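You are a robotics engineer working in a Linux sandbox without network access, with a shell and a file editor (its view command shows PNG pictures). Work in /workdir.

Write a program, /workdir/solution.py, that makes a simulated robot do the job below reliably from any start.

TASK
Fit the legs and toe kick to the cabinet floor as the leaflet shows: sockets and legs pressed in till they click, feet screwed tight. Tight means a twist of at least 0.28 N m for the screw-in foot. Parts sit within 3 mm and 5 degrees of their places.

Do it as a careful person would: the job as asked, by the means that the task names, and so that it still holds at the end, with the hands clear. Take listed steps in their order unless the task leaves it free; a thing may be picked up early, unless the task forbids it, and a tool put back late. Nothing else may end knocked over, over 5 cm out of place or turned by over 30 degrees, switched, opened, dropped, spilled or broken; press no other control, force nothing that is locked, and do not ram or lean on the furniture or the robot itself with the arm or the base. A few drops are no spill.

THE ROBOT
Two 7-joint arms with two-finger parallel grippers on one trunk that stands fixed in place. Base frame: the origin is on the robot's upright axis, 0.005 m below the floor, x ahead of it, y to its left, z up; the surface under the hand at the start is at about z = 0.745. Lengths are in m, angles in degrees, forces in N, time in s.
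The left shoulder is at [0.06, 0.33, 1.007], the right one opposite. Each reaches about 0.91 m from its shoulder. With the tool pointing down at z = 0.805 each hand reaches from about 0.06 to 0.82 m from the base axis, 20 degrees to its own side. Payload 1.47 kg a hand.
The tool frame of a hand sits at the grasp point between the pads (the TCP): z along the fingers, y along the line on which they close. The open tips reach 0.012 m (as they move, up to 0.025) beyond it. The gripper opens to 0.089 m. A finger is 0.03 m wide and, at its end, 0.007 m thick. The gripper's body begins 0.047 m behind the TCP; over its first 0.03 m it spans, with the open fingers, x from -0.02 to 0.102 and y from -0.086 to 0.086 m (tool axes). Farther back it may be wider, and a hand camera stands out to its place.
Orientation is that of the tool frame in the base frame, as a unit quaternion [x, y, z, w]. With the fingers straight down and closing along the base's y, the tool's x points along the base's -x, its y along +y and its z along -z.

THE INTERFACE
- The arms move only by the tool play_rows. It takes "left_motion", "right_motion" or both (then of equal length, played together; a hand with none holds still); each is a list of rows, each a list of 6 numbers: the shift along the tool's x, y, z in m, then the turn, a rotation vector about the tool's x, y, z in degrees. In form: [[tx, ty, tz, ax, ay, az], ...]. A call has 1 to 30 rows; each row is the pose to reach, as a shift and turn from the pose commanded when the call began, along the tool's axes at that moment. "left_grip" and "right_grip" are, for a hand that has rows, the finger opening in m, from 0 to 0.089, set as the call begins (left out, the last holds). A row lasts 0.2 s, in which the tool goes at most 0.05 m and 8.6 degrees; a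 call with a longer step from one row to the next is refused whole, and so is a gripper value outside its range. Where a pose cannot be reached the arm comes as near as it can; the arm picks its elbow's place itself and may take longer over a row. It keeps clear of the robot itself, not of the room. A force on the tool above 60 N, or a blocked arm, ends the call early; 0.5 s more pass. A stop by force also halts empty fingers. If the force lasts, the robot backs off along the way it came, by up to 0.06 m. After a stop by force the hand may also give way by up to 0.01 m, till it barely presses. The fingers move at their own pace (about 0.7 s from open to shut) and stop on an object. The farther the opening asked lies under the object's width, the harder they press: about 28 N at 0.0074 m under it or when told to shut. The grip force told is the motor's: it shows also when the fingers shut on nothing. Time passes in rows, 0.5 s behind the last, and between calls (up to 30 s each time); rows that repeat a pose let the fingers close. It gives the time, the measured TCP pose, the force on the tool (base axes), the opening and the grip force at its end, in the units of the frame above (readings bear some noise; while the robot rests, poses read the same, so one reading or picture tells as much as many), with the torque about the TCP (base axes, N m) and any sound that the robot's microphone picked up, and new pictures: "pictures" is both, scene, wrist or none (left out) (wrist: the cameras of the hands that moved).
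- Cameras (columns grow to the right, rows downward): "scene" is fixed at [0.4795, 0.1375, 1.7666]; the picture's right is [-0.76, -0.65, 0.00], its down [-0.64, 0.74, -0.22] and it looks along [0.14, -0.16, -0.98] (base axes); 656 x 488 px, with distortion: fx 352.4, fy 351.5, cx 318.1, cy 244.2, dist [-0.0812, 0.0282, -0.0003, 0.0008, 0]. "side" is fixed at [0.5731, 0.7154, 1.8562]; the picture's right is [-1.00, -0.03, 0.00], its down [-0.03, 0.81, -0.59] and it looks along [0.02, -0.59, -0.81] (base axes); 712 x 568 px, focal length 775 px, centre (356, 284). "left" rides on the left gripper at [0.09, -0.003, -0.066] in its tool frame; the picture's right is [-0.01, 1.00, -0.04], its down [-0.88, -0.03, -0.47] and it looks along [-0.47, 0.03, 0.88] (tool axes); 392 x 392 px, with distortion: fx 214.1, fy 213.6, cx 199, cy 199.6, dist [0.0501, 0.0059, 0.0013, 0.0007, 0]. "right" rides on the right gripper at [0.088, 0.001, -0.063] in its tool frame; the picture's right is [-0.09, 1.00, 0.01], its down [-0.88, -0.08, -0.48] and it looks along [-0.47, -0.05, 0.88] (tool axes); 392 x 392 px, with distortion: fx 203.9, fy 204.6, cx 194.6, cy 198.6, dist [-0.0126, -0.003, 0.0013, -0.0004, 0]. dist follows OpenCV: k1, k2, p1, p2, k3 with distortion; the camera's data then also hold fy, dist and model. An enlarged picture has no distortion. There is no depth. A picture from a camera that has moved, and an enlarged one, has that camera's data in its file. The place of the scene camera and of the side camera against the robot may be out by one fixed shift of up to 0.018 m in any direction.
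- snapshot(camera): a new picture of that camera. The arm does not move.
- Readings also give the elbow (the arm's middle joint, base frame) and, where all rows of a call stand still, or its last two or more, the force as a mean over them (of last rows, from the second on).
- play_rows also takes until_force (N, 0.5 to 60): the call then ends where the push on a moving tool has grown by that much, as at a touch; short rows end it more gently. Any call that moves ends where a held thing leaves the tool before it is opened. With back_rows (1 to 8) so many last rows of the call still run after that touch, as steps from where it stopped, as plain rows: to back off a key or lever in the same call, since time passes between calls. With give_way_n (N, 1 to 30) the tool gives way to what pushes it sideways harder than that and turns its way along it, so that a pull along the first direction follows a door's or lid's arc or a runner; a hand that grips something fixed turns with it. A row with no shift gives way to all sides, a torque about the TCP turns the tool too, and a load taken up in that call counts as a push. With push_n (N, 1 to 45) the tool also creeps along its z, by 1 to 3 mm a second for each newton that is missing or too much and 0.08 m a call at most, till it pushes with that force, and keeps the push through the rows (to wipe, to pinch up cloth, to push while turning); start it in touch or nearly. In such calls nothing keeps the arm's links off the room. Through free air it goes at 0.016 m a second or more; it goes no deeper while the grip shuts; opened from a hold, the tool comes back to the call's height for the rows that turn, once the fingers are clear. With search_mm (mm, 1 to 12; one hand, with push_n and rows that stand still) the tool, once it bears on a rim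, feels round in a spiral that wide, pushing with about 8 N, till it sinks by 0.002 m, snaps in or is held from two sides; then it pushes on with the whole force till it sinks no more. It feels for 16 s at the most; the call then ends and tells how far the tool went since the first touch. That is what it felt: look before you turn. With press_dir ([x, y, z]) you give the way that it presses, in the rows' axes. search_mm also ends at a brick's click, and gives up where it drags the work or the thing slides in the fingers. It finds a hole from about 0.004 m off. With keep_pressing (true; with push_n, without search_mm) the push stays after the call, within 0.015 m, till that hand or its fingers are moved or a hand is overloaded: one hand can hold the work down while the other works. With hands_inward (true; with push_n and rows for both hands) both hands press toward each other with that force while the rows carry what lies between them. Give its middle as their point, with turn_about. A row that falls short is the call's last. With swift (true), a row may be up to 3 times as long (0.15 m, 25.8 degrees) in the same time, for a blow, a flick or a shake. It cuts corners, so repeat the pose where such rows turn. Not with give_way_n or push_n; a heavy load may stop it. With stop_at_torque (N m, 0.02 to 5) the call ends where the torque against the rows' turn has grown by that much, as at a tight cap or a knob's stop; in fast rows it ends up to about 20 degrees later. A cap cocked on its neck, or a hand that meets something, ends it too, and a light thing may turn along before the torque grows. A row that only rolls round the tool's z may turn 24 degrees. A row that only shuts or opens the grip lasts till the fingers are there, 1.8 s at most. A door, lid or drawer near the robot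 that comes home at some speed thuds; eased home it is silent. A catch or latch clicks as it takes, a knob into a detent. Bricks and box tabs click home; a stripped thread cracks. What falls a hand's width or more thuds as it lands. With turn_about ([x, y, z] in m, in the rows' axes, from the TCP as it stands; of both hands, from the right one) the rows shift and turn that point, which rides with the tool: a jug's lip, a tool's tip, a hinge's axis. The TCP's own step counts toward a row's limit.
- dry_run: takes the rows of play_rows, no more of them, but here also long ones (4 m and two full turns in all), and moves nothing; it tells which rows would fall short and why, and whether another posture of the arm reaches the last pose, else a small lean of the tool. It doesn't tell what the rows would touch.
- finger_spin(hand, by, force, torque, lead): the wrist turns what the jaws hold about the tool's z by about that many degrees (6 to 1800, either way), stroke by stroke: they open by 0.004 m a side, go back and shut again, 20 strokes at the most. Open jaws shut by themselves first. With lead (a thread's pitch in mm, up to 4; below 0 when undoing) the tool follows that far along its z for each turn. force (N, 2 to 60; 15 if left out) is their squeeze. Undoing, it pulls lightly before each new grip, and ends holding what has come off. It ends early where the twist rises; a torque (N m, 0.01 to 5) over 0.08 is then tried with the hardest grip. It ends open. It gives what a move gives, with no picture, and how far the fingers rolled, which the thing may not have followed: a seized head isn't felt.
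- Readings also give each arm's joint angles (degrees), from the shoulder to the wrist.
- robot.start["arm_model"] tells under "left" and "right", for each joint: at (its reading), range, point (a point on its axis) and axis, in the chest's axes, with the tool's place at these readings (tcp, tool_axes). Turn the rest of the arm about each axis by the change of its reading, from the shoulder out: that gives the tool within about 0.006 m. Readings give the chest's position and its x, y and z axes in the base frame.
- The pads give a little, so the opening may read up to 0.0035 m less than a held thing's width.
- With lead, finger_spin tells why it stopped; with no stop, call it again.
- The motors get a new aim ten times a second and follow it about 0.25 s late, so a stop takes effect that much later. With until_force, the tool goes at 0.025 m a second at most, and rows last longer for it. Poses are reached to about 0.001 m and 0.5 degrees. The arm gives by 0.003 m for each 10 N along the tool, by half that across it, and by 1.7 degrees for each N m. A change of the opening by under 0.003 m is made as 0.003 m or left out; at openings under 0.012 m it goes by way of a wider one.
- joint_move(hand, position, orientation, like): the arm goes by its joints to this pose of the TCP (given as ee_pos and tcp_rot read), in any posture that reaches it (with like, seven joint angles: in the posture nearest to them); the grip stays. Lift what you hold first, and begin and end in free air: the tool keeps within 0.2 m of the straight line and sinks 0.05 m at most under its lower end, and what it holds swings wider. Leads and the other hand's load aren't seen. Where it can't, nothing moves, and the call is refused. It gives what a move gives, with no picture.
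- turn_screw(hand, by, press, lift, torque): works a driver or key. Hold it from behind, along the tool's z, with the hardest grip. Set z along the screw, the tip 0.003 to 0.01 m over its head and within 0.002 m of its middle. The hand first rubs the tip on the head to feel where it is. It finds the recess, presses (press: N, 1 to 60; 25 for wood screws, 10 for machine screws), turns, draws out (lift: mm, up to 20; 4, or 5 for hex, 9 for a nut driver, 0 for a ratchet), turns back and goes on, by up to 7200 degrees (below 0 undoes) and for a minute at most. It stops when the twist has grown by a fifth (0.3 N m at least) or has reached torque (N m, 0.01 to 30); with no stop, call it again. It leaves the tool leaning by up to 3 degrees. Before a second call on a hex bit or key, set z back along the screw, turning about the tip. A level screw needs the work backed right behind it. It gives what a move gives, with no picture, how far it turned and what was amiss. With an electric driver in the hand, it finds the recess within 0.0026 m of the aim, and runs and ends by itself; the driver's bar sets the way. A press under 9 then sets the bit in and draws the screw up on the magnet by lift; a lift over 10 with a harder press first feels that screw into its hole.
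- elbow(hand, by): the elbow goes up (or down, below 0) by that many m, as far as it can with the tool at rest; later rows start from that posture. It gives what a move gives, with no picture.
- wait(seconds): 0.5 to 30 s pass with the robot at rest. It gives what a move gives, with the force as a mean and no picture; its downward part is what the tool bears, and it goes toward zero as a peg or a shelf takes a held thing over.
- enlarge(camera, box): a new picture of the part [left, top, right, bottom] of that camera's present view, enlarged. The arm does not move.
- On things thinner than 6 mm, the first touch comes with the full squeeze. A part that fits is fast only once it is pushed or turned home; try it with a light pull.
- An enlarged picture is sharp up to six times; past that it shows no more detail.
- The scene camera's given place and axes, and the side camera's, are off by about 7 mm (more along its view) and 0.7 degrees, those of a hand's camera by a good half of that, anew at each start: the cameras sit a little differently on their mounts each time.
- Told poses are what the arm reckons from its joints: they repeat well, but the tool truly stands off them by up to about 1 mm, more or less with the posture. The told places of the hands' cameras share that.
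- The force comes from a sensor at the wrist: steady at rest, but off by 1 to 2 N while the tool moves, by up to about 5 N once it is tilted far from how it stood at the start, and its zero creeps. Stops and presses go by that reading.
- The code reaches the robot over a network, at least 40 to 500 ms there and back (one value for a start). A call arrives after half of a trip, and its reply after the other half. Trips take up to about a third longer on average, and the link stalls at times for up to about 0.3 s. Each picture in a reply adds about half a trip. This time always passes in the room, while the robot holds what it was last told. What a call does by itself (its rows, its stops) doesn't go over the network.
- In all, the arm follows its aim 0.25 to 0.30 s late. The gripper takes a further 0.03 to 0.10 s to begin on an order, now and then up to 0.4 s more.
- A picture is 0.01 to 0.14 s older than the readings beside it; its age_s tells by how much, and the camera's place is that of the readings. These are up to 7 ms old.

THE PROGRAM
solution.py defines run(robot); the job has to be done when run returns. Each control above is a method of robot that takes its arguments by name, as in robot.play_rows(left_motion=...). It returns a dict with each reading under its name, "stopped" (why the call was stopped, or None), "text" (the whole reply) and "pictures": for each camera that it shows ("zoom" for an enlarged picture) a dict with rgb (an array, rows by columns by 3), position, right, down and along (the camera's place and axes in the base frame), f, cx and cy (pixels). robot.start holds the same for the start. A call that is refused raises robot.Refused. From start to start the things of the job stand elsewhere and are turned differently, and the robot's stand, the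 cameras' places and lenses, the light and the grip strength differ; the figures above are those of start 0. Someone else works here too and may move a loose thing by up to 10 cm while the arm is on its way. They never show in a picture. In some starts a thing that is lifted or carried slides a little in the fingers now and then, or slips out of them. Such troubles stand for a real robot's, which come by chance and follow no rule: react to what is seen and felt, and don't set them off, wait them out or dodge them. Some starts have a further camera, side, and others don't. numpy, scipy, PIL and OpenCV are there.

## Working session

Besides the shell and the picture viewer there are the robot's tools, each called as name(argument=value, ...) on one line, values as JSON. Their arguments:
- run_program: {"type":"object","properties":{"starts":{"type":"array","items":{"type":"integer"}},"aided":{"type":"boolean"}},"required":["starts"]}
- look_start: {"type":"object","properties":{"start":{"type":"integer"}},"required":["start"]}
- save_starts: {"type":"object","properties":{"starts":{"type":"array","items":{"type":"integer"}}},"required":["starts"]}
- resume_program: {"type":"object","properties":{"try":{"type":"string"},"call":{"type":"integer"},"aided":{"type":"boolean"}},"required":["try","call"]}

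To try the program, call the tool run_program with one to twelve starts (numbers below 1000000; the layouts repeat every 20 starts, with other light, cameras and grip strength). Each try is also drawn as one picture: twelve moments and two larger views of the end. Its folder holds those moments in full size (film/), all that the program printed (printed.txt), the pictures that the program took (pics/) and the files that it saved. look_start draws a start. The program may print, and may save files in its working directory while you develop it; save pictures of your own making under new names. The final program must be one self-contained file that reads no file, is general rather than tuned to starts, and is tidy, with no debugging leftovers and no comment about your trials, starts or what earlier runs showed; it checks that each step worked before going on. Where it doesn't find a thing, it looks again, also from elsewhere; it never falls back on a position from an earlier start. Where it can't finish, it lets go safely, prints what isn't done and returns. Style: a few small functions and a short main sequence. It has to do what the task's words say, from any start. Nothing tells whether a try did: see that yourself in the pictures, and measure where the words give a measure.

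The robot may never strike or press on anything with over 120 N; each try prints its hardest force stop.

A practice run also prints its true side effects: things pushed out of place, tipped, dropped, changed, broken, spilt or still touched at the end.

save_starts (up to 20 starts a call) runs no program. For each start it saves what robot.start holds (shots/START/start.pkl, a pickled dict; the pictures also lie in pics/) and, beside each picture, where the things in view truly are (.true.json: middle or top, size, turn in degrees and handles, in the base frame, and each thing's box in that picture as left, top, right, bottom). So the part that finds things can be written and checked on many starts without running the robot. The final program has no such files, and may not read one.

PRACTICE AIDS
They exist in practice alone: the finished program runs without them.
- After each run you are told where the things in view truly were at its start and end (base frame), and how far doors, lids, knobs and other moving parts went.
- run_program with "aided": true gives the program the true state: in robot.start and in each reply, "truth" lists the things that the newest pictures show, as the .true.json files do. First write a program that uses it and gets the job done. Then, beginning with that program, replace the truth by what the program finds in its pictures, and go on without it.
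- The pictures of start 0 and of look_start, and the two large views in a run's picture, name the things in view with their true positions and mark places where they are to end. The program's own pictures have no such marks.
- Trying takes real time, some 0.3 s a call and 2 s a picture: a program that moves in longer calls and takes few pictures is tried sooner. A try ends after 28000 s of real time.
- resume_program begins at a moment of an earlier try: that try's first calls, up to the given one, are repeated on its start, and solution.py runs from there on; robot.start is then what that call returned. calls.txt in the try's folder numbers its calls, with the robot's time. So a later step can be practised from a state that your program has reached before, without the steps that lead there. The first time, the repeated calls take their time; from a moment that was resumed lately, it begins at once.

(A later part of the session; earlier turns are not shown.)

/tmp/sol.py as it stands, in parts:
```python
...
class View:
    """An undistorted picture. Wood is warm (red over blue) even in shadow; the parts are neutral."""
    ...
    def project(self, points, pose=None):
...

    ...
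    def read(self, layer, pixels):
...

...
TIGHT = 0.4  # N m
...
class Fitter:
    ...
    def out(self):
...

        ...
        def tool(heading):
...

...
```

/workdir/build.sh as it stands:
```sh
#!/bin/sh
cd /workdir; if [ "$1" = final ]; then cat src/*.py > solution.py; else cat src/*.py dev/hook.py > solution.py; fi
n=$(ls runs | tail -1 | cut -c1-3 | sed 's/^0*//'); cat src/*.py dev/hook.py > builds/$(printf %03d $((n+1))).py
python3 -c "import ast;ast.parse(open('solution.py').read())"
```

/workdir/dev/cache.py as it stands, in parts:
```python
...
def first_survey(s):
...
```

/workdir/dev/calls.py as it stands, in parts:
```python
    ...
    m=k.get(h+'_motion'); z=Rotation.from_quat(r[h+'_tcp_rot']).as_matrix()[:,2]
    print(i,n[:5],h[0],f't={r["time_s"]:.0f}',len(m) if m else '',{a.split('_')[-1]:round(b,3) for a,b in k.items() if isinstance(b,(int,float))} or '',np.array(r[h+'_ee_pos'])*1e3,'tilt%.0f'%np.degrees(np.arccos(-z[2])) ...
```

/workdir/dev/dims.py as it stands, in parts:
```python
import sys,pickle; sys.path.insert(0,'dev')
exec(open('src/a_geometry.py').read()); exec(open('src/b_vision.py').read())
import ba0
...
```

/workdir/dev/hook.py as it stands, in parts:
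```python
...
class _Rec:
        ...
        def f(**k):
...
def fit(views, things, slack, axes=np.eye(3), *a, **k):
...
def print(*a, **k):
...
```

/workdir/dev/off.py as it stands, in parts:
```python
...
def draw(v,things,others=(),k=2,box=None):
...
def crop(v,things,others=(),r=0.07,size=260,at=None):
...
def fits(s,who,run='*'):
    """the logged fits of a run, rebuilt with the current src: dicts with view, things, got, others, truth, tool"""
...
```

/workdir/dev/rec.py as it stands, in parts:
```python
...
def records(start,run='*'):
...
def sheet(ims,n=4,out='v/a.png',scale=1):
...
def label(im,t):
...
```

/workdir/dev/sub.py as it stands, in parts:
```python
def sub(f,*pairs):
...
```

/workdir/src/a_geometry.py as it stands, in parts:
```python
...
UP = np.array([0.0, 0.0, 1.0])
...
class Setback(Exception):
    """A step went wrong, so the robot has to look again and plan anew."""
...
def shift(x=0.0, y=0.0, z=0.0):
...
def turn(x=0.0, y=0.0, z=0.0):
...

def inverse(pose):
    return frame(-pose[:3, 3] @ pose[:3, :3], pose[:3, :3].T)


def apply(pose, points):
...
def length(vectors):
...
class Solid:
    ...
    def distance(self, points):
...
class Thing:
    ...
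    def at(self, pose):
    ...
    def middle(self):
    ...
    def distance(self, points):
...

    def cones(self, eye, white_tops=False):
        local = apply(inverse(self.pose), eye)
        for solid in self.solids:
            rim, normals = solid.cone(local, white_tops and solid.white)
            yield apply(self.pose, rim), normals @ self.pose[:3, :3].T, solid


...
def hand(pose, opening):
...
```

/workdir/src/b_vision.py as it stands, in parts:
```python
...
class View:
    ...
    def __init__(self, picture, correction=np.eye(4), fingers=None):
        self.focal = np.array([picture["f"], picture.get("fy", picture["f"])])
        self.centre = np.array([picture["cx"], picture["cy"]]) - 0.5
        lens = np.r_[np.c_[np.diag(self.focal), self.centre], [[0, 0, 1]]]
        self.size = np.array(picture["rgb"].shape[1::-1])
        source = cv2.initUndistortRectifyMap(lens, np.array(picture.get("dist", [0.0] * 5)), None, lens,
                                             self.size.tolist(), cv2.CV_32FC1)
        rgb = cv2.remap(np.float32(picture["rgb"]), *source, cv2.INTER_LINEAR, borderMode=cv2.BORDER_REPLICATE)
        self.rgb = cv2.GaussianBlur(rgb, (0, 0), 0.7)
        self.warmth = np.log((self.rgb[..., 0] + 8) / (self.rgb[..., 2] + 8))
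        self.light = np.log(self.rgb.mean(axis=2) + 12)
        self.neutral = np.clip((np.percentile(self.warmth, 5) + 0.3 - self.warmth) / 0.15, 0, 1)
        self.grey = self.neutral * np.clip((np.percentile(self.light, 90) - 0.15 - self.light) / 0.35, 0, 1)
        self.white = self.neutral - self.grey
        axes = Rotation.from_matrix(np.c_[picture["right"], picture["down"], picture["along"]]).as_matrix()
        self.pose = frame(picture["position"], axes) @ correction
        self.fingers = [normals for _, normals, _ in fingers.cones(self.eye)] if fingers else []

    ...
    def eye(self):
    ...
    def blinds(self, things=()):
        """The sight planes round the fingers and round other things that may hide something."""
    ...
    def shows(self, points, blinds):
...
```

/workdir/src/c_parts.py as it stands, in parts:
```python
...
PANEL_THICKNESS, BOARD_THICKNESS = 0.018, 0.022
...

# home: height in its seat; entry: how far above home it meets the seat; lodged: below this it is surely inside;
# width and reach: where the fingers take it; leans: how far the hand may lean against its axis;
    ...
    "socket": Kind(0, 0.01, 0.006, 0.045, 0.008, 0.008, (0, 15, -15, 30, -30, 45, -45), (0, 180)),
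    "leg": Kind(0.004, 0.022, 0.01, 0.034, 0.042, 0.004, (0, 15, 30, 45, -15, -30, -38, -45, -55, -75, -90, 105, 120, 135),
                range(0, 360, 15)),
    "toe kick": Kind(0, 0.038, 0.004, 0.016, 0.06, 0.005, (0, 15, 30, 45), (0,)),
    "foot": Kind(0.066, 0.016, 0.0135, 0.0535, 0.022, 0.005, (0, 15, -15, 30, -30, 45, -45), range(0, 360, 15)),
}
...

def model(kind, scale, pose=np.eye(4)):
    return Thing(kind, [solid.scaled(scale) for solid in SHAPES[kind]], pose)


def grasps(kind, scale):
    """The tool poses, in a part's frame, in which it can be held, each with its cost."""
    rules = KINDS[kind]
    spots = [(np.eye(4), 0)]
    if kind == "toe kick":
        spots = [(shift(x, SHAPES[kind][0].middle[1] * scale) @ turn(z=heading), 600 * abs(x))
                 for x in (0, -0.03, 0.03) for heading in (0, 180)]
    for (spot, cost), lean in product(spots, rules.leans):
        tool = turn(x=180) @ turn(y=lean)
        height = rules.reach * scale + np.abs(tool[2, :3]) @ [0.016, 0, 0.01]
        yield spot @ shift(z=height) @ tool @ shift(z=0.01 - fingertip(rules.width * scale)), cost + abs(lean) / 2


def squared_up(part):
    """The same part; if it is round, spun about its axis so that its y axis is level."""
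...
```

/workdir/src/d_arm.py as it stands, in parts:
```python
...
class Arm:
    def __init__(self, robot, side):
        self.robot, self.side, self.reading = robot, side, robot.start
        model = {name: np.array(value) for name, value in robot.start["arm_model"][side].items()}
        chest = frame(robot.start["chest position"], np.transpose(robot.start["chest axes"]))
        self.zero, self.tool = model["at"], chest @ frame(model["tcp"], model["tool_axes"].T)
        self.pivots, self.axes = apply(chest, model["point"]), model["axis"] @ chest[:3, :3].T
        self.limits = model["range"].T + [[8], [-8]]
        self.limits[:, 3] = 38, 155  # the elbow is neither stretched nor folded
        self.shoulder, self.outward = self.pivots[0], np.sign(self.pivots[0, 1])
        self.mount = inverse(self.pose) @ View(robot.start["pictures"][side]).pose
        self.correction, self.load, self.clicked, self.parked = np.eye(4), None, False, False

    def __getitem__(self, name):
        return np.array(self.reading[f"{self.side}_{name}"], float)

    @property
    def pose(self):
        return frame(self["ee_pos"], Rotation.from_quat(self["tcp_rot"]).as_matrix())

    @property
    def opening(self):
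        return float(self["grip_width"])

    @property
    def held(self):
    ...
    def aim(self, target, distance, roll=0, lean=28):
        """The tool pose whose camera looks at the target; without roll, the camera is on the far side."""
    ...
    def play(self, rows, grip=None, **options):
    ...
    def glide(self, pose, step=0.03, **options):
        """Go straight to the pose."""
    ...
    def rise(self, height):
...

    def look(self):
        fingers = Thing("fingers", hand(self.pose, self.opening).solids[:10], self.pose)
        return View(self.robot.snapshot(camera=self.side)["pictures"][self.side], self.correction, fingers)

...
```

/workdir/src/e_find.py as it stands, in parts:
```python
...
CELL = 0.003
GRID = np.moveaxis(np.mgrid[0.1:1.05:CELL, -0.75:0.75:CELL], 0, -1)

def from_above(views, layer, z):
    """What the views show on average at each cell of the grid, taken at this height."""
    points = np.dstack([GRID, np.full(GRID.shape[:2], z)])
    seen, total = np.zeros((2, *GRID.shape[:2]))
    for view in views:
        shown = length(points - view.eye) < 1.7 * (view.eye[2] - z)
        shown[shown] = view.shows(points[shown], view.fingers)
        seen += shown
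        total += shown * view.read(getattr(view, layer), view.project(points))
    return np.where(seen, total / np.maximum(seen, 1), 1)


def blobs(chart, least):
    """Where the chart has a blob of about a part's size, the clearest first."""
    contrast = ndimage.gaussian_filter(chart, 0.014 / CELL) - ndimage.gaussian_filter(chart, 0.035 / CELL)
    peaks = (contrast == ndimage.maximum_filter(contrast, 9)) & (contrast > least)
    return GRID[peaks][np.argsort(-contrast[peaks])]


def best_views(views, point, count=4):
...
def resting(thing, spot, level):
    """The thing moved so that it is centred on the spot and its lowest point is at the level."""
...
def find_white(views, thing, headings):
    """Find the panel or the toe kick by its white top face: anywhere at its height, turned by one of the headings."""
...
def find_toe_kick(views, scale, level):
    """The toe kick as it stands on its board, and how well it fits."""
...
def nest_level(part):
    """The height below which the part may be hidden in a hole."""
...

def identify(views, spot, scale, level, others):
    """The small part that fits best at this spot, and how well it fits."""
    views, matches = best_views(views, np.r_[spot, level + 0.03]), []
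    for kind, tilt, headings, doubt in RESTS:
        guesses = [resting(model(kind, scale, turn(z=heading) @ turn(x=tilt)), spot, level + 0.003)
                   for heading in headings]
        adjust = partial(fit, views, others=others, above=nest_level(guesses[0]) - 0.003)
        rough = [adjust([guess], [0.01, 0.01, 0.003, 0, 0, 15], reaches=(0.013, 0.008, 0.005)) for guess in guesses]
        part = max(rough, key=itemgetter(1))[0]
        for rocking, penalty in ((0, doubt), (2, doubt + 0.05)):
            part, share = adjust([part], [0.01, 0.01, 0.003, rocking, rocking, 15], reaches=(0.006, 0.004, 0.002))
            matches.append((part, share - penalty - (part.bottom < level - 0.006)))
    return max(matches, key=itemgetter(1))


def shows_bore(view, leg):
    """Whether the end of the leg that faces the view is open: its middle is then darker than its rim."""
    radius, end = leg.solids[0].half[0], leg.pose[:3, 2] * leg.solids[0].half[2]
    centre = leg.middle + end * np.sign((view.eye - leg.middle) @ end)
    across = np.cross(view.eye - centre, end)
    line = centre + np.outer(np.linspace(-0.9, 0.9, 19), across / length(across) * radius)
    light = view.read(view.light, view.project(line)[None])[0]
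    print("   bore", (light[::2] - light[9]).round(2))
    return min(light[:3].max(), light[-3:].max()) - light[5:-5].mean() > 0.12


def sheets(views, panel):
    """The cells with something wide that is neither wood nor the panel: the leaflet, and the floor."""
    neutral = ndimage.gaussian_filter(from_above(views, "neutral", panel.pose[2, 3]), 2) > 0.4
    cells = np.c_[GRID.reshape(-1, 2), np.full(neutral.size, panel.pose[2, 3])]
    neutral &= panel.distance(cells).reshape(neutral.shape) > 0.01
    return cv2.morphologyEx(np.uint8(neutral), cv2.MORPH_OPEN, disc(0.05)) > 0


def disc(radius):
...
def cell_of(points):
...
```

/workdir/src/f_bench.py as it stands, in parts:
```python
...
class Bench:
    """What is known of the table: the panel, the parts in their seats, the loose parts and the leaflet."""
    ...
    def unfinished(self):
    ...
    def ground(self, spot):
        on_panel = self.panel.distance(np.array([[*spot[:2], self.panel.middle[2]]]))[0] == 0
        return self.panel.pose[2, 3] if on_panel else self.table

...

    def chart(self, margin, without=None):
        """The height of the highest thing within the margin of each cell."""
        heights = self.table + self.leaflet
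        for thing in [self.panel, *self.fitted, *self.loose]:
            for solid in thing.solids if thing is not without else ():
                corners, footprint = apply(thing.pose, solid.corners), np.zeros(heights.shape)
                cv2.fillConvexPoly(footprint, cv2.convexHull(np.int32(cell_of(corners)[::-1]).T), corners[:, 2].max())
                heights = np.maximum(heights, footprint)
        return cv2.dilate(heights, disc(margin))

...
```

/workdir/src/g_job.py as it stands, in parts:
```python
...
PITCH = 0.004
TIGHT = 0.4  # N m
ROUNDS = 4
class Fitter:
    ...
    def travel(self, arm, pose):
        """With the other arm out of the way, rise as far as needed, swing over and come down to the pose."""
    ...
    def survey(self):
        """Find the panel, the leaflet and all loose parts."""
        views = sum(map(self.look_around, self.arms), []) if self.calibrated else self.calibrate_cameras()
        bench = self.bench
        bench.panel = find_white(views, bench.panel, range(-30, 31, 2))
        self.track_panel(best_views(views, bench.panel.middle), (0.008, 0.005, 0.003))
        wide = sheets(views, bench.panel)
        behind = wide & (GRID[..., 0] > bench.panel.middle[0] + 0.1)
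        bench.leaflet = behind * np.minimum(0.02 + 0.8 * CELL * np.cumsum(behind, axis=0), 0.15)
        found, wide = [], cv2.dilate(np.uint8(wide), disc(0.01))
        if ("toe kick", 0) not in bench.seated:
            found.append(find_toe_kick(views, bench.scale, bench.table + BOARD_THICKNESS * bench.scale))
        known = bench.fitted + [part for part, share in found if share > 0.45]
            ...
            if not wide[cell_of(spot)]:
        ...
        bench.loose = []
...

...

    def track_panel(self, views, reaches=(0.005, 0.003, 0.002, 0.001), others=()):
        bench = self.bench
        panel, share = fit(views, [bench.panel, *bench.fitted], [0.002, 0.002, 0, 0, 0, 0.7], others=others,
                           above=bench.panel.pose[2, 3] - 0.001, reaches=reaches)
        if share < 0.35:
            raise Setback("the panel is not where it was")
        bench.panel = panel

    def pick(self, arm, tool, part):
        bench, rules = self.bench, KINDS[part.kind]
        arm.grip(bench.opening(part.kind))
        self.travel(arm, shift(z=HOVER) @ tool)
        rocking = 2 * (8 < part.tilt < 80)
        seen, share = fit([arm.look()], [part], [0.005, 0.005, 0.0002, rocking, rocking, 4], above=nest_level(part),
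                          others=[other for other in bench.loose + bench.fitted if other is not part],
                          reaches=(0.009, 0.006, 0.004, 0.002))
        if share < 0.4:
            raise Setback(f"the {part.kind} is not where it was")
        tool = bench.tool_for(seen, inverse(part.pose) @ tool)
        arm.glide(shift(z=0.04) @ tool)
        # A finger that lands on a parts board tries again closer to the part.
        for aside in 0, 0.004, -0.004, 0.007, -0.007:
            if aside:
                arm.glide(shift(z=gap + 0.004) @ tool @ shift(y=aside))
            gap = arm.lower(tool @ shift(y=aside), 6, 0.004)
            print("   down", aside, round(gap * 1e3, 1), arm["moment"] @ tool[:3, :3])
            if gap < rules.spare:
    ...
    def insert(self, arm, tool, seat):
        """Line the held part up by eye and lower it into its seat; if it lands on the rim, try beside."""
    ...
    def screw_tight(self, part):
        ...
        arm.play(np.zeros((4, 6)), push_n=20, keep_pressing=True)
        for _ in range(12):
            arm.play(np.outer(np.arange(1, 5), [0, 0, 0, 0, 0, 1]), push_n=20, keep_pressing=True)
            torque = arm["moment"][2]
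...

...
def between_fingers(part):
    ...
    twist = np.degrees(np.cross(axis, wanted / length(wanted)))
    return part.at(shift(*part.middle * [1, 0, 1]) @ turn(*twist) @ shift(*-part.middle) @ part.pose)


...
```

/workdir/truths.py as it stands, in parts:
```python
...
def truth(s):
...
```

```bash
cd /workdir && sed -i 's/np.arccos(-z\[2\])/np.arccos(min(1,-z[2]))/' dev/calls.py && cat > dev/moved.py <<'E'
"""moved.py STARTS: when boards/panel/others moved, from the aided truth"""
import sys; sys.path[:0]=['/workdir/dev']
from rec import *
for s in map(int,sys.argv[1:]):
    last={}; out=[]
    for i,(n,k,r) in enumerate(records(s)):
        T=isinstance(r,dict) and r['pictures'] and r.get('truth') or []
        for t in T['things'] if isinstance(T,dict) else T:
            if t['name'] in('leg socket','cabinet leg','screw-in foot','toe kick'): continue
            c=np.r_[t['centre'][:2],t.get('yaw',0)]; j,p=last.get(t['name'],(0,c)); d=np.linalg.norm(c[:2]-p[:2])*1e3; a=(c[2]-p[2]+180)%360-180
            if d>3.5 or abs(a)>1.5: out.append(f"{t['name'][:12]} {j}-{i}: {d:.0f}mm {a:.0f}deg;")
            last[t['name']]=i,c
    if out: print(s,*out)
E
python3 dev/moved.py 0 21 22 23 24 29; python3 dev/calls.py 21 201 214;  rm -f v/a.png; python3 - <<'E'
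import sys; sys.path[:0]=['dev']
from off import *
ims=[label(draw(x['view'],[x['got']],k=1),x['n']) for x in fits(21,['pick']) if 195<x['n']<280]
sheet(ims,3)
E
```

```text
21 leg parts bo 201-240: 11mm 3deg; leg parts bo 240-257: 8mm 1deg;
24 cabinet floo 99-113: 5mm -1deg;
201 snapshot left
202 play_ l t=396 2  [ 485.5 -357.6  816.6] tilt52 F [ 0.2 -0.4 -0.7] w48.1  
203 play_ l t=398 11 {'force': 6} [ 485.9 -357.9  793.4] tilt52 F [0.  0.  0.4] w48.1  nd): the force on the tool changed by as much
204 play_ l t=400 2  [ 486.2 -361.6  798.3] tilt52 F [ 0.4  0.  -0.3] w48.1  
205 play_ l t=402 7 {'force': 6} [ 486.  -361.4  793.3] tilt52 F [ 0.4 -0.5  0.5] w48.1  nd): the force on the tool changed by as much
206 play_ l t=403 2  [ 486.7 -352.8  797. ] tilt52 F [ 0.7 -0.2 -0.2] w48.1  
207 play_ l t=405 6 {'force': 6} [ 486.7 -353.4  793.5] tilt52 F [0.  0.  0.9] w48.1  nd): the force on the tool changed by as much
208 play_ l t=406 2  [ 485.  -363.4  797.3] tilt52 F [ 0.1 -0.1  0. ] w48.1  
209 play_ l t=408 7 {'force': 6} [ 484.6 -364.4  781.3] tilt52 F [ 0.5 -3.2  3.6] w48.1  
210 play_ l t=410 2  [ 487.3 -349.8  781.1] tilt52 F [ 0.8 -4.   0.2] w47.7  
211 play_ l t=411 3 {'force': 6} [ 487.1 -351.   780.8] tilt52 F [-0.2 -1.7  3.8] w48.1  
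212 play_ l t=412 2  [ 487.1 -350.7  780.8] tilt52 F [-0.5 -2.1  2.6] w48.1  
213 play_ l t=414 1 {'grip': 0.0} [ 488.5 -349.6  781. ] tilt52 F [-0.2  0.3  4.3] w33.7  
214 play_ l t=415 4  [ 487.4 -348.8  807.5] tilt52 F [ 0.2 -0.2 -0.5] w33.7  
```

View /workdir/v/a.png

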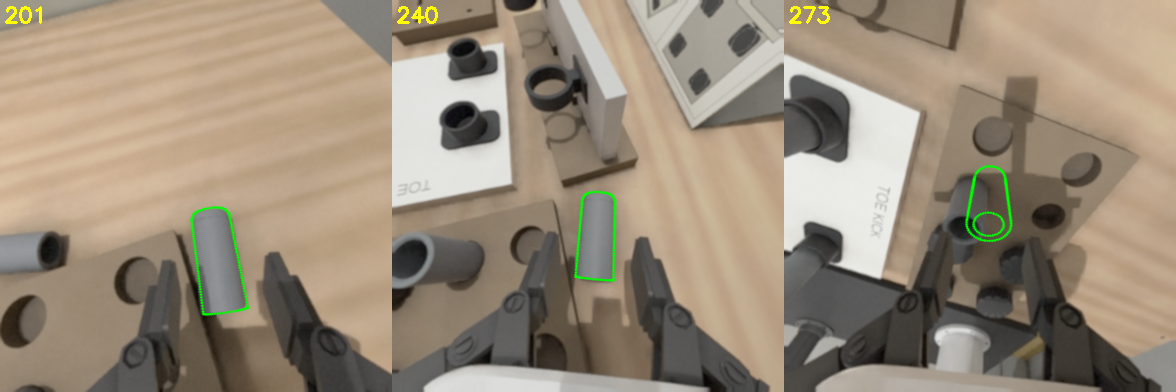

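```bash
cd /workdir && cat > /tmp/p.py <<'E'
import sys; sys.path.insert(0,'dev')
from sub import sub
def cut(f,a,b,new):
    s=open(f).read(); i=s.index(a); j=s.index(b,i); open(f,'w').write(s[:i]+new+s[j:])
open('dev/sub.py','a').write('''def cut(f,a,b,new):
    s=open(f).read(); i=s.index(a); j=s.index(b,i) if b else len(s); open(f,'w').write(s[:i]+new+s[j:])
''')
cut('src/g_job.py','        bench = self.bench\n        bench.panel = find_white','    def pick(','''        self.bench.survey(views)
        for part in self.bench.loose:
            if part.kind == "leg" and 45 < part.tilt < 135:
                self.find_open_end(part)

    def find_open_end(self, leg):
        """Look at one end of a lying leg, and turn its model round if that is the other end."""
        arm = min(self.arms, key=lambda arm: length(leg.middle - arm.shoulder))
        tools = np.array([about(leg.middle, leg.pose[:3, 1] * tilt) @ arm.aim(leg.middle, 0.25, roll)
                          for tilt in (-40, 40) for roll in range(-150, 151, 30)])
        sight = np.linspace(leg.middle + 0.02 * UP, (tools @ arm.mount)[:, :3, 3] - 0.08 * UP, 30)
        hidden = (self.bench.chart(0.018, leg)[cell_of(sight)] > sight[..., 2]).any(axis=0)
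        costs = np.minimum(self.bench.costs(arm, tools, arm.opening), 1e3) + 500 * hidden
        self.travel(arm, tools[np.argmin(costs + length(tools[:, :3] @ [0, 0, -0.25, 1] - arm.shoulder))])
        view = arm.look(leg.middle)
        seen = fit([view], [replace(leg, solids=leg.solids[:1])], [0.004, 0.004, 0, 0, 0, 4])[0]
        if shows_bore(view, seen) != ((view.eye - leg.middle) @ leg.pose[:3, 2] > 0):
            leg.pose = reversed_leg(leg).pose

''')
sub('src/g_job.py','self.track_panel(','bench.track_panel(',
'''                arm.glide(shift(z=gap + 0.004) @ tool @ shift(y=aside))
''','''                arm.rise(0.025 - gap)
                arm.glide(shift(z=0.025) @ tool @ shift(y=aside))
''','TIGHT = 0.4','TIGHT = 0.6','''        for _ in range(12):
            arm.play(np.outer(np.arange(1, 5), [0, 0, 0, 0, 0, 1]), push_n''','''        for _ in range(20):
            arm.play(np.outer([1.5, 2.5, 2.5], [0, 0, 0, 0, 0, 1]), push_n''',
'part.at(shift(*part.middle * [1, 0, 1]) @ turn(*twist) @ shift(*-part.middle) @ part.pose)','part.at(shift(y=-part.middle[1]) @ about(part.middle, twist) @ part.pose)')
sub('src/a_geometry.py','def inverse(pose):','''def about(point, rotation):
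    return shift(*point) @ turn(*rotation) @ shift(*-point)


def inverse(pose):''')
sub('src/c_parts.py','0.042, 0.004,','0.042, 0.0055,','0.016, 0.0135,','0.016, 0.0145,')
open('src/c_parts.py','a').write('''

def reversed_leg(leg):
    return squared_up(leg.at(about(leg.middle, 180 * leg.pose[:3, 1]) @ leg.pose))
''')
cut('src/d_arm.py','    def look(self):','    @property\n    def roll','''    def look(self, detail=None):
        """The hand camera's view: whole, or enlarged round a point."""
        fingers = Thing("fingers", hand(self.pose, self.opening).solids[:10], self.pose)
        if detail is None:
            return View(self.robot.snapshot(camera=self.side)["pictures"][self.side], self.correction, fingers)
        pixel = np.clip(self.camera.project(detail, self.pose @ self.mount), 55, self.camera.size - 55).astype(int)
        reply = self.robot.enlarge(camera=self.side, box=np.r_[pixel - 55, pixel + 55].tolist())
        return View(reply["pictures"]["zoom"], self.correction, fingers)

''')
sub('src/d_arm.py','''        self.mount = inverse(self.pose) @ View(robot.start["pictures"][side]).pose
''','''        self.camera = View(robot.start["pictures"][side])
        self.mount = inverse(self.pose) @ self.camera.pose
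''')
cut('src/e_find.py','def shows_bore','def sheets','''def shows_bore(view, leg):
    """Whether the end of the leg that faces the view is open: it then has a rim, while a closed end is even."""
    end = np.sign((view.eye - leg.middle) @ leg.pose[:3, 2])
    around = np.radians(np.arange(0, 360, 10))
    circles = np.c_[np.cos(around), np.sin(around), np.full(36, end)] * [[[0.55, 0.55, 1]], [[0.78, 0.78, 1]]]
    pixels = view.project(apply(leg.pose, leg.solids[0].middle + circles * leg.solids[0].half))
    inner, rim = view.read(cv2.GaussianBlur(view.light, (0, 0), 1.5), pixels)
    print("   bore", np.median(np.abs(rim - inner)).round(3), np.median(rim - inner).round(3))
    return np.median(np.abs(rim - inner)) > 0.06


''')
sub('src/f_bench.py','''    def chart(self''','''    def track_panel(self, views, reaches=(0.005, 0.003, 0.002, 0.001), others=()):
        panel, share = fit(views, [self.panel, *self.fitted], [0.002, 0.002, 0, 0, 0, 0.7], others=others,
                           above=self.panel.pose[2, 3] - 0.001, reaches=reaches)
        if share < 0.35:
            raise Setback("the panel is not where it was")
        self.panel = panel

    def survey(self, views):
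        self.panel = find_white(views, self.panel, range(-30, 31, 2))
        self.track_panel(best_views(views, self.panel.middle), (0.008, 0.005, 0.003))
        wide = sheets(views, self.panel)
        behind = wide & (GRID[..., 0] > self.panel.middle[0] + 0.1)
        self.leaflet = behind * np.minimum(0.02 + 0.8 * CELL * np.cumsum(behind, axis=0), 0.15)
        found, wide = [], cv2.dilate(np.uint8(wide), disc(0.01))
        if ("toe kick", 0) not in self.seated:
            found.append(find_toe_kick(views, self.scale, self.table + BOARD_THICKNESS * self.scale))
        known = self.fitted + [part for part, share in found if share > 0.45]
        for spot in blobs(from_above(views, "grey", self.table + 0.031 * self.scale), 0.15):
            if not wide[cell_of(spot)]:
                found.append(identify(views, spot, self.scale, self.ground(spot), known))
        self.loose, self.found = [], found
        for part, share in sorted(found, key=itemgetter(1), reverse=True):
            if share > 0.45 and all(other.distance(part.middle[None]) > 0.005 for other in self.loose + self.fitted):
                self.loose.append(squared_up(part))

    def chart(self''')
E
python3 /tmp/p.py; ./build.sh; cat > dev/t2.py <<'E'
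from cache import *
N={'leg socket':'socket','cabinet leg':'leg','screw-in foot':'foot','toe kick':'toe kick'}
def judge(s,V,B,T):
    t0=time.time(); B.survey(V); sh={id(p):x for p,x in B.found}; out=[]; ims=[]; T=[dict(t) for t in T if t['name'] in N]; low=1
    for p in B.loose:
        x=max(x for q,x in B.found if length(q.middle-p.middle)<1e-6); t=min(T,key=lambda t:length(t['centre']-p.middle)); d=length((t['centre']-p.middle)[:2])
        if N[t['name']]==p.kind and d<(0.033 if p.kind=='toe kick' else 0.013) and abs(p.tilt-t['tilt'])<6: t['f']=1; low=min(low,x)
        else: out.append(f'FALSE {p.kind}{p.tilt:.0f} {x:.2f}'); ims+=[label(crop(v,[p],size=170),s) for v in (best_views(V,p.middle)*4)[:4]]
    for t in T:
        c=np.array(t['centre'])
        if 'f' not in t and not any(f.distance(c[None])[0]<(0.03 if f.kind=='toe kick' else 1e-6) and f.kind==N[t['name']] for f in B.fitted):
            p,x=min(B.found,key=lambda f:length(f[0].middle-c)); out.append(f"MISS {N[t['name']]}{t['tilt']} {c} near {p.kind}{p.tilt:.0f} {length(p.middle-c)*1e3:.0f}mm {x:.2f}"); ims+=[label(crop(v,[p],size=170,at=c),s) for v in (best_views(V,c)*4)[:4]]
    print(s,len(B.loose),'of',len(B.found),'low %.2f'%low,'rejected %.2f'%max([x for p,x in B.found if x<=0.45]+[0]),*out,round(time.time()-t0),'s',flush=True); return ims
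if __name__=='__main__':
    ims=[]
    for s in map(int,sys.argv[2:]):
        V,p,sc=first_survey(s); ims+=judge(s,V,Bench(p.pose,sc),truth(s if s<60 else s%20))
    if ims: sheet(ims,8,f'v/{sys.argv[1]}.png')
E
cat > dev/two.sh <<'E'
#!/bin/sh
# two.sh script "starts A" "starts B": run in parallel, stack pictures into v/a.png
export OMP_NUM_THREADS=1 OPENBLAS_NUM_THREADS=1; cd /workdir; rm -f v/a.png v/p1.png v/p2.png
python3 $1 p1 $2 & python3 $1 p2 $3; wait
python3 -c "
import sys,os; sys.path[:0]=['dev']
from rec import *
i=[cv2.imread(f) for f in ('v/p1.png','v/p2.png') if os.path.exists(f)]
if i: w=max(x.shape[1] for x in i); cv2.imwrite('v/a.png',np.vstack([np.pad(x,((0,0),(0,w-x.shape[1]),(0,0))) for x in i]))"
E
chmod +x dev/two.sh; dev/two.sh dev/t2.py "0 21 22 23 24 29" "34 26 31 33 36 20"
```

```text
34 12 of 20 low 0.54 rejected 0.42 MISS leg90 [ 0.747 -0.255  0.766] near leg90 7mm 0.42 20 s
0 14 of 19 low 0.61 rejected 0.32 FALSE leg90 0.48 18 s
26 13 of 17 low 0.67 rejected 0.39 20 s
21 15 of 16 low 0.61 rejected 0.41 FALSE leg90 0.60 FALSE leg90 0.52 20 s
31 15 of 16 low 0.61 rejected 0.28 FALSE leg90 0.66 FALSE leg90 0.55 19 s
22 14 of 16 low 0.55 rejected 0.34 FALSE leg90 0.52 18 s
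33 13 of 19 low 0.61 rejected 0.33 19 s
23 12 of 20 low 0.50 rejected 0.40 MISS leg90 [ 0.691 -0.394  0.747] near leg90 17mm 0.35 21 s
36 14 of 18 low 0.57 rejected 0.42 FALSE socket0 0.57 19 s
24 13 of 21 low 0.58 rejected 0.43 20 s
20 15 of 18 low 0.58 rejected 0.30 FALSE leg90 0.53 FALSE socket0 0.49 18 s
29 13 of 16 low 0.50 rejected 0.42 18 s
```

View /workdir/v/a.png

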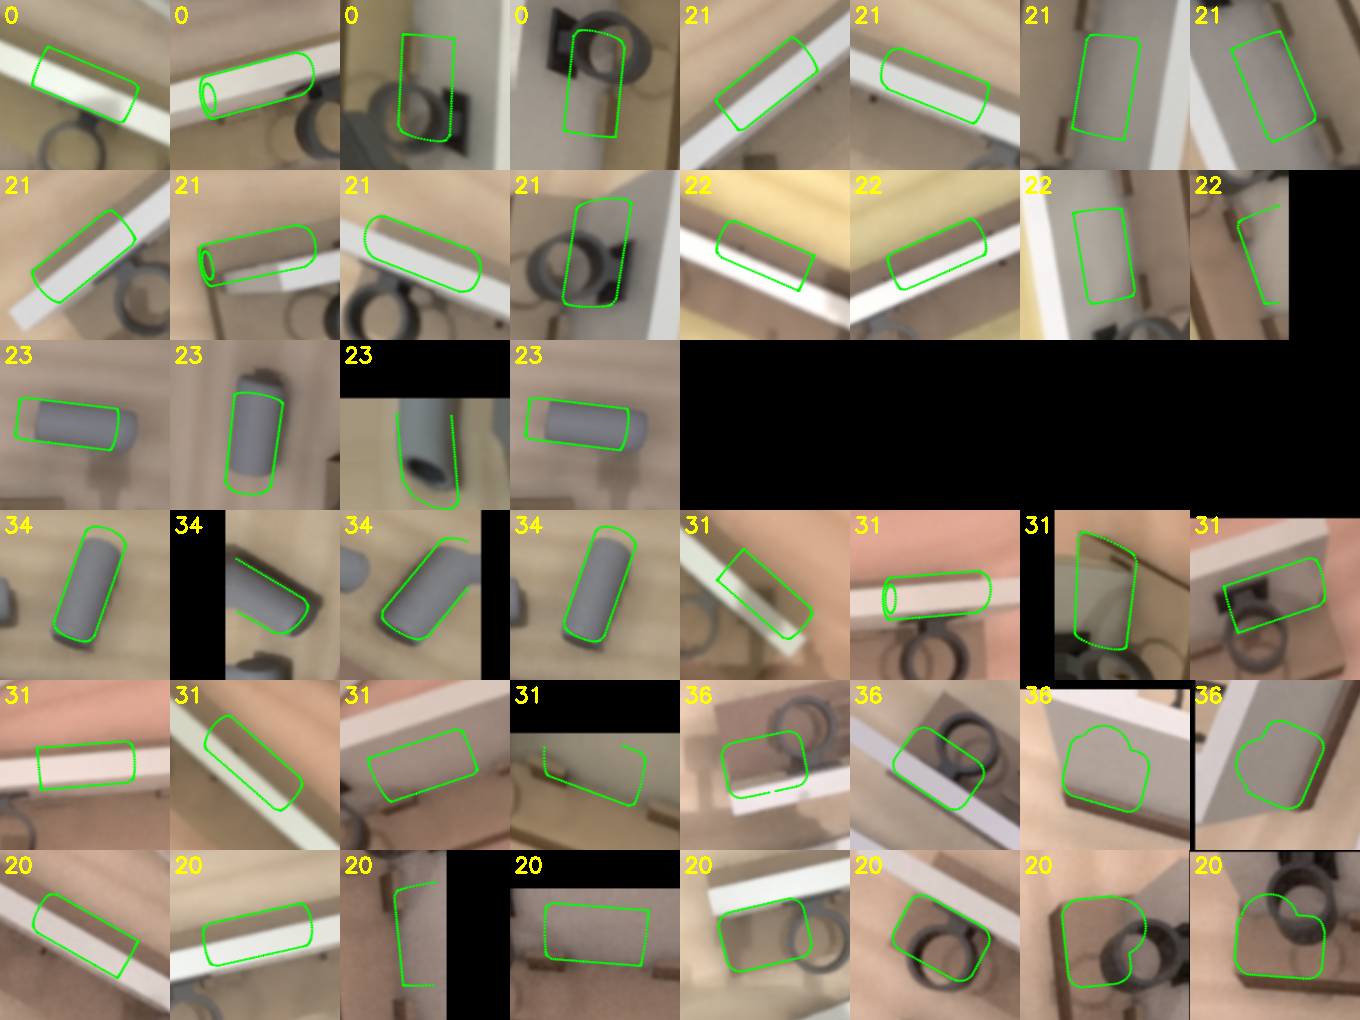

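```bash
cd /workdir
cat > /tmp/p.py <<'E'
import sys; sys.path.insert(0,'dev')
from sub import sub,cut
sub('src/b_vision.py','''        self.white = self.neutral - self.grey
''','''        self.white = self.neutral - self.grey
        self.table = (1 - self.neutral) * (self.light > np.percentile(self.light[self.neutral <= self.neutral.min()], 70) - 0.2)
''')
sub('src/a_geometry.py','''    def cones(self, eye''','''    def covers(self, spot, margin=1e-6):
        """Whether the spot is within the margin of the thing, seen from above."""
        return self.distance(np.r_[spot[:2], self.middle[2]] + np.outer(np.arange(-20, 21) * 0.003, UP)).min() < margin

    def cones(self, eye''')
cut('src/c_parts.py','# home: height','def model(','''# home: its height in its seat; entry: how far above home it meets the seat's rim; lodged: below this it is inside;
# width, reach: where the fingers take it; spare: by how much they may fall short of that;
# leans: how far the hand may lean against its axis; spins: the turns about its axis after which it looks the same.
Kind = namedtuple("Kind", "home entry lodged width reach spare leans spins")
LEANS, ROUND = (0, 15, -15, 30, -30, 45, -45), range(0, 360, 15)
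KINDS = {
    "socket": Kind(0, 0.01, 0.006, 0.045, 0.008, 0.008, (*LEANS, -65, -122, 180), (0, 180)),
    "leg": Kind(0.004, 0.022, 0.01, 0.034, 0.042, 0.0055, (*LEANS, -38, -55, -75, -90, -116, 105, 120, 180), ROUND),
    "toe kick": Kind(0, 0.038, 0.004, 0.016, 0.06, 0.005, (0, 15, 30, 45), (0,)),
    "foot": Kind(0.066, 0.016, 0.0145, 0.0535, 0.022, 0.005, (*LEANS, -65, -90, -122, 180), ROUND),
}

# The ways to lie loose: kind, tilt about its x and y, headings to try, and by how much it must fit better to be believed.
RESTS = [("socket", (0, 0), range(0, 180, 30), 0), ("socket", (25, 0), range(0, 360, 30), 0.03),
         ("socket", (97, 0), range(0, 360, 30), 0.06), ("socket", (0, 122), range(0, 360, 30), 0.06),
         ("socket", (180, 0), range(0, 180, 30), 0.06),
         ("leg", (0, 0), [0], 0), ("leg", (0, 90), range(0, 180, 30), 0), ("leg", (0, 180), [0], 0.03),
         ("foot", (0, 0), [0], 0), ("foot", (0, 54), range(0, 360, 45), 0.06),
         ("foot", (0, 90), range(0, 360, 45), 0.06), ("foot", (0, 180), [0], 0.08)]

# The tilts in which a part may be put down to take it anew.
STOPS = {"socket": [(0, 0), (25, 0), (0, 45), (0, 102), (0, 180)], "leg": [(0, 0), (0, 90), (0, 180)], "toe kick": [],
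         "foot": [(0, 0), (0, 54), (0, 102), (0, 180)]}


''')
sub('src/c_parts.py','''    spots = [(np.eye(4), 0)]
''','''    spots = [(np.eye(4), 0)] + [(turn(z=90), 60)] * (kind == "socket")
''','''        height = rules.reach * scale + np.abs(tool[2, :3]) @ [0.016, 0, 0.01]
''','''        height = rules.reach * scale + np.abs(tool[2, :3]) @ [0.016, 0, 0.01] * (kind == "leg" or abs(lean) < 70)
        if abs(lean) > 70 and kind == "socket" and cost:
            continue
''')
cut('src/e_find.py','def from_above','def blobs','''def from_above(views, layer, z, hiding=(), unseen=0):
    """What the views show on average at each cell of the grid, taken at this height."""
    points = np.dstack([GRID, np.full(GRID.shape[:2], z)])
    seen, total = np.zeros((2, *GRID.shape[:2]))
    for view in views:
        shown = length(points - view.eye) < 1.7 * (view.eye[2] - z)
        shown[shown] = view.shows(points[shown], view.blinds(hiding))
        seen += shown
        total += shown * view.read(getattr(view, layer), view.project(points))
    return np.where(seen, total / np.maximum(seen, 1), unseen)


''')
cut('src/e_find.py','def identify','def shows_bore','''def greyness(views, part, others):
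    """How much of the part looks grey, where nothing hides it."""
    core = part.middle + 0.7 * (part.points - part.middle)
    shown = np.array([view.shows(core, view.blinds(others)) for view in views])
    grey = np.array([view.read(view.neutral, view.project(core)[None])[0] for view in views])
    return grey[shown].sum() / (shown.sum() + 0.1 * len(core))


def identify(views, spot, scale, level, others):
    """The small part that fits best at this spot, and how well it fits."""
    views, matches = best_views(views, np.r_[spot, level + 0.03]), []
    for kind, tilt, headings, doubt in RESTS:
        guesses = [resting(model(kind, scale, turn(z=heading) @ turn(*tilt)), spot, level + 0.003)
                   for heading in headings]
        adjust = partial(fit, views, others=others, above=nest_level(guesses[0]) - 0.003)
        rough = [adjust([guess], [0.01, 0.01, 0.003, 0, 0, 15], reaches=(0.013, 0.008, 0.005)) for guess in guesses]
        guess = max(rough, key=itemgetter(1))[0]
        for slide, rocking in [(0, 0), (0, 2)] + [(-0.011, 0), (0.011, 0)] * (kind == "leg"):
            part, share = adjust([guess.at(guess.pose @ shift(z=slide))], [0.01, 0.01, 0.003, rocking, rocking, 15],
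                                 reaches=(0.006, 0.004, 0.002))
            sunk = part.bottom < level - 0.006
            matches.append((part, share * greyness(views, part, others) - doubt - 0.025 * rocking - sunk))
    return max(matches, key=itemgetter(1))


''')
sub('src/e_find.py','"neutral", panel.pose[2, 3])','"neutral", panel.pose[2, 3], unseen=1)')
cut('src/f_bench.py','        for spot in blobs(','    def chart(self','''        for spot in blobs(from_above(views, "grey", self.table + 0.031 * self.scale, known), 0.15):
            if not wide[cell_of(spot)] and not any(thing.covers(spot, 0.004) for thing in known):
                found.append(identify(views, spot, self.scale, self.ground(spot), known))
        self.loose, self.found = [], found
        wanted = [kind for kind, seat in self.unfinished() if (kind, seat) not in self.seated]
        for part, share in sorted(found, key=itemgetter(1), reverse=True):
            others = [other for other in self.loose + known if other is not part]
            if share > 0.33 and part.kind in wanted and not any(other.covers(part.middle, 0.008) for other in others):
                self.loose.append(squared_up(part))
                wanted.remove(part.kind)
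        bare = ndimage.gaussian_filter(from_above(views, "table", self.table), 2) > 0.35
        self.room = ndimage.distance_transform_edt(bare) * CELL

''')
sub('src/f_bench.py','''        on_panel = self.panel.distance(np.array([[*spot[:2], self.panel.middle[2]]]))[0] == 0
        return self.panel.pose[2, 3] if on_panel else self.table''','''        return self.panel.pose[2, 3] if self.panel.covers(spot) else self.table''')
sub('dev/t2.py',"max([x for p,x in B.found if x<=0.45]+[0])","max([x for p,x in B.found if min(length(p.middle-q.middle) for q in B.loose)>0.03]+[0])","flush=True); return ims","flush=True); return ims+[np.uint8(np.clip(B.room*3000,0,255))[::-3,::-3]]*ROOM","def judge","ROOM=1\ndef judge")
E
python3 /tmp/p.py; ./build.sh; dev/two.sh dev/t2.py "0 21 22 23 24 29" "34 26 31 33 36 20"; python3 - <<'E'
import sys; sys.path[:0]=['dev']
from rec import *
T=records(22)[218][2]['truth']; print([t for t in (T['things'] if isinstance(T,dict) else T) if t['name']=='cabinet leg'])
E
```

```text
34 13 of 14 low 0.51 rejected 0.27 24 s
0 13 of 13 low 0.58 rejected 0.00 24 s
26 13 of 13 low 0.65 rejected 0.00 24 s
21 13 of 13 low 0.57 rejected 0.00 24 s
31 13 of 14 low 0.47 rejected 0.14 24 s
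22 13 of 13 low 0.54 rejected 0.00 24 s
33 13 of 13 low 0.54 rejected 0.00 26 s
23 13 of 13 low 0.44 rejected 0.00 27 s
36 13 of 13 low 0.53 rejected 0.00 27 s
24 13 of 14 low 0.50 rejected 0.31 28 s
20 13 of 13 low 0.50 rejected 0.00 25 s
29 13 of 13 low 0.47 rejected 0.00 28 s
[{'name': 'cabinet leg', 'centre': [0.478, -0.486, 0.765], 'size': [0.032, 0.032, 0.073], 'yaw': 153.0, 'tilt': 90, 'foot_top_z': [0.749, 0.781]}, {'name': 'cabinet leg', 'centre': [0.384, -0.477, 0.765], 'size': [0.032, 0.032, 0.073], 'yaw': 104.0, 'tilt': 90, 'foot_top_z': [0.749, 0.781]}, {'name': 'cabinet leg', 'centre': [0.331, 0.081, 0.807], 'size': [0.032, 0.032, 0.073], 'yaw': -52.0, 'tilt': 180, 'foot_top_z': [0.77, 0.843]}, {'name': 'cabinet leg', 'centre': [0.589, -0.408, 0.765], 'size': [0.032, 0.032, 0.073], 'yaw': 87.0, 'tilt': 90, 'foot_top_z': [0.749, 0.781]}]
```

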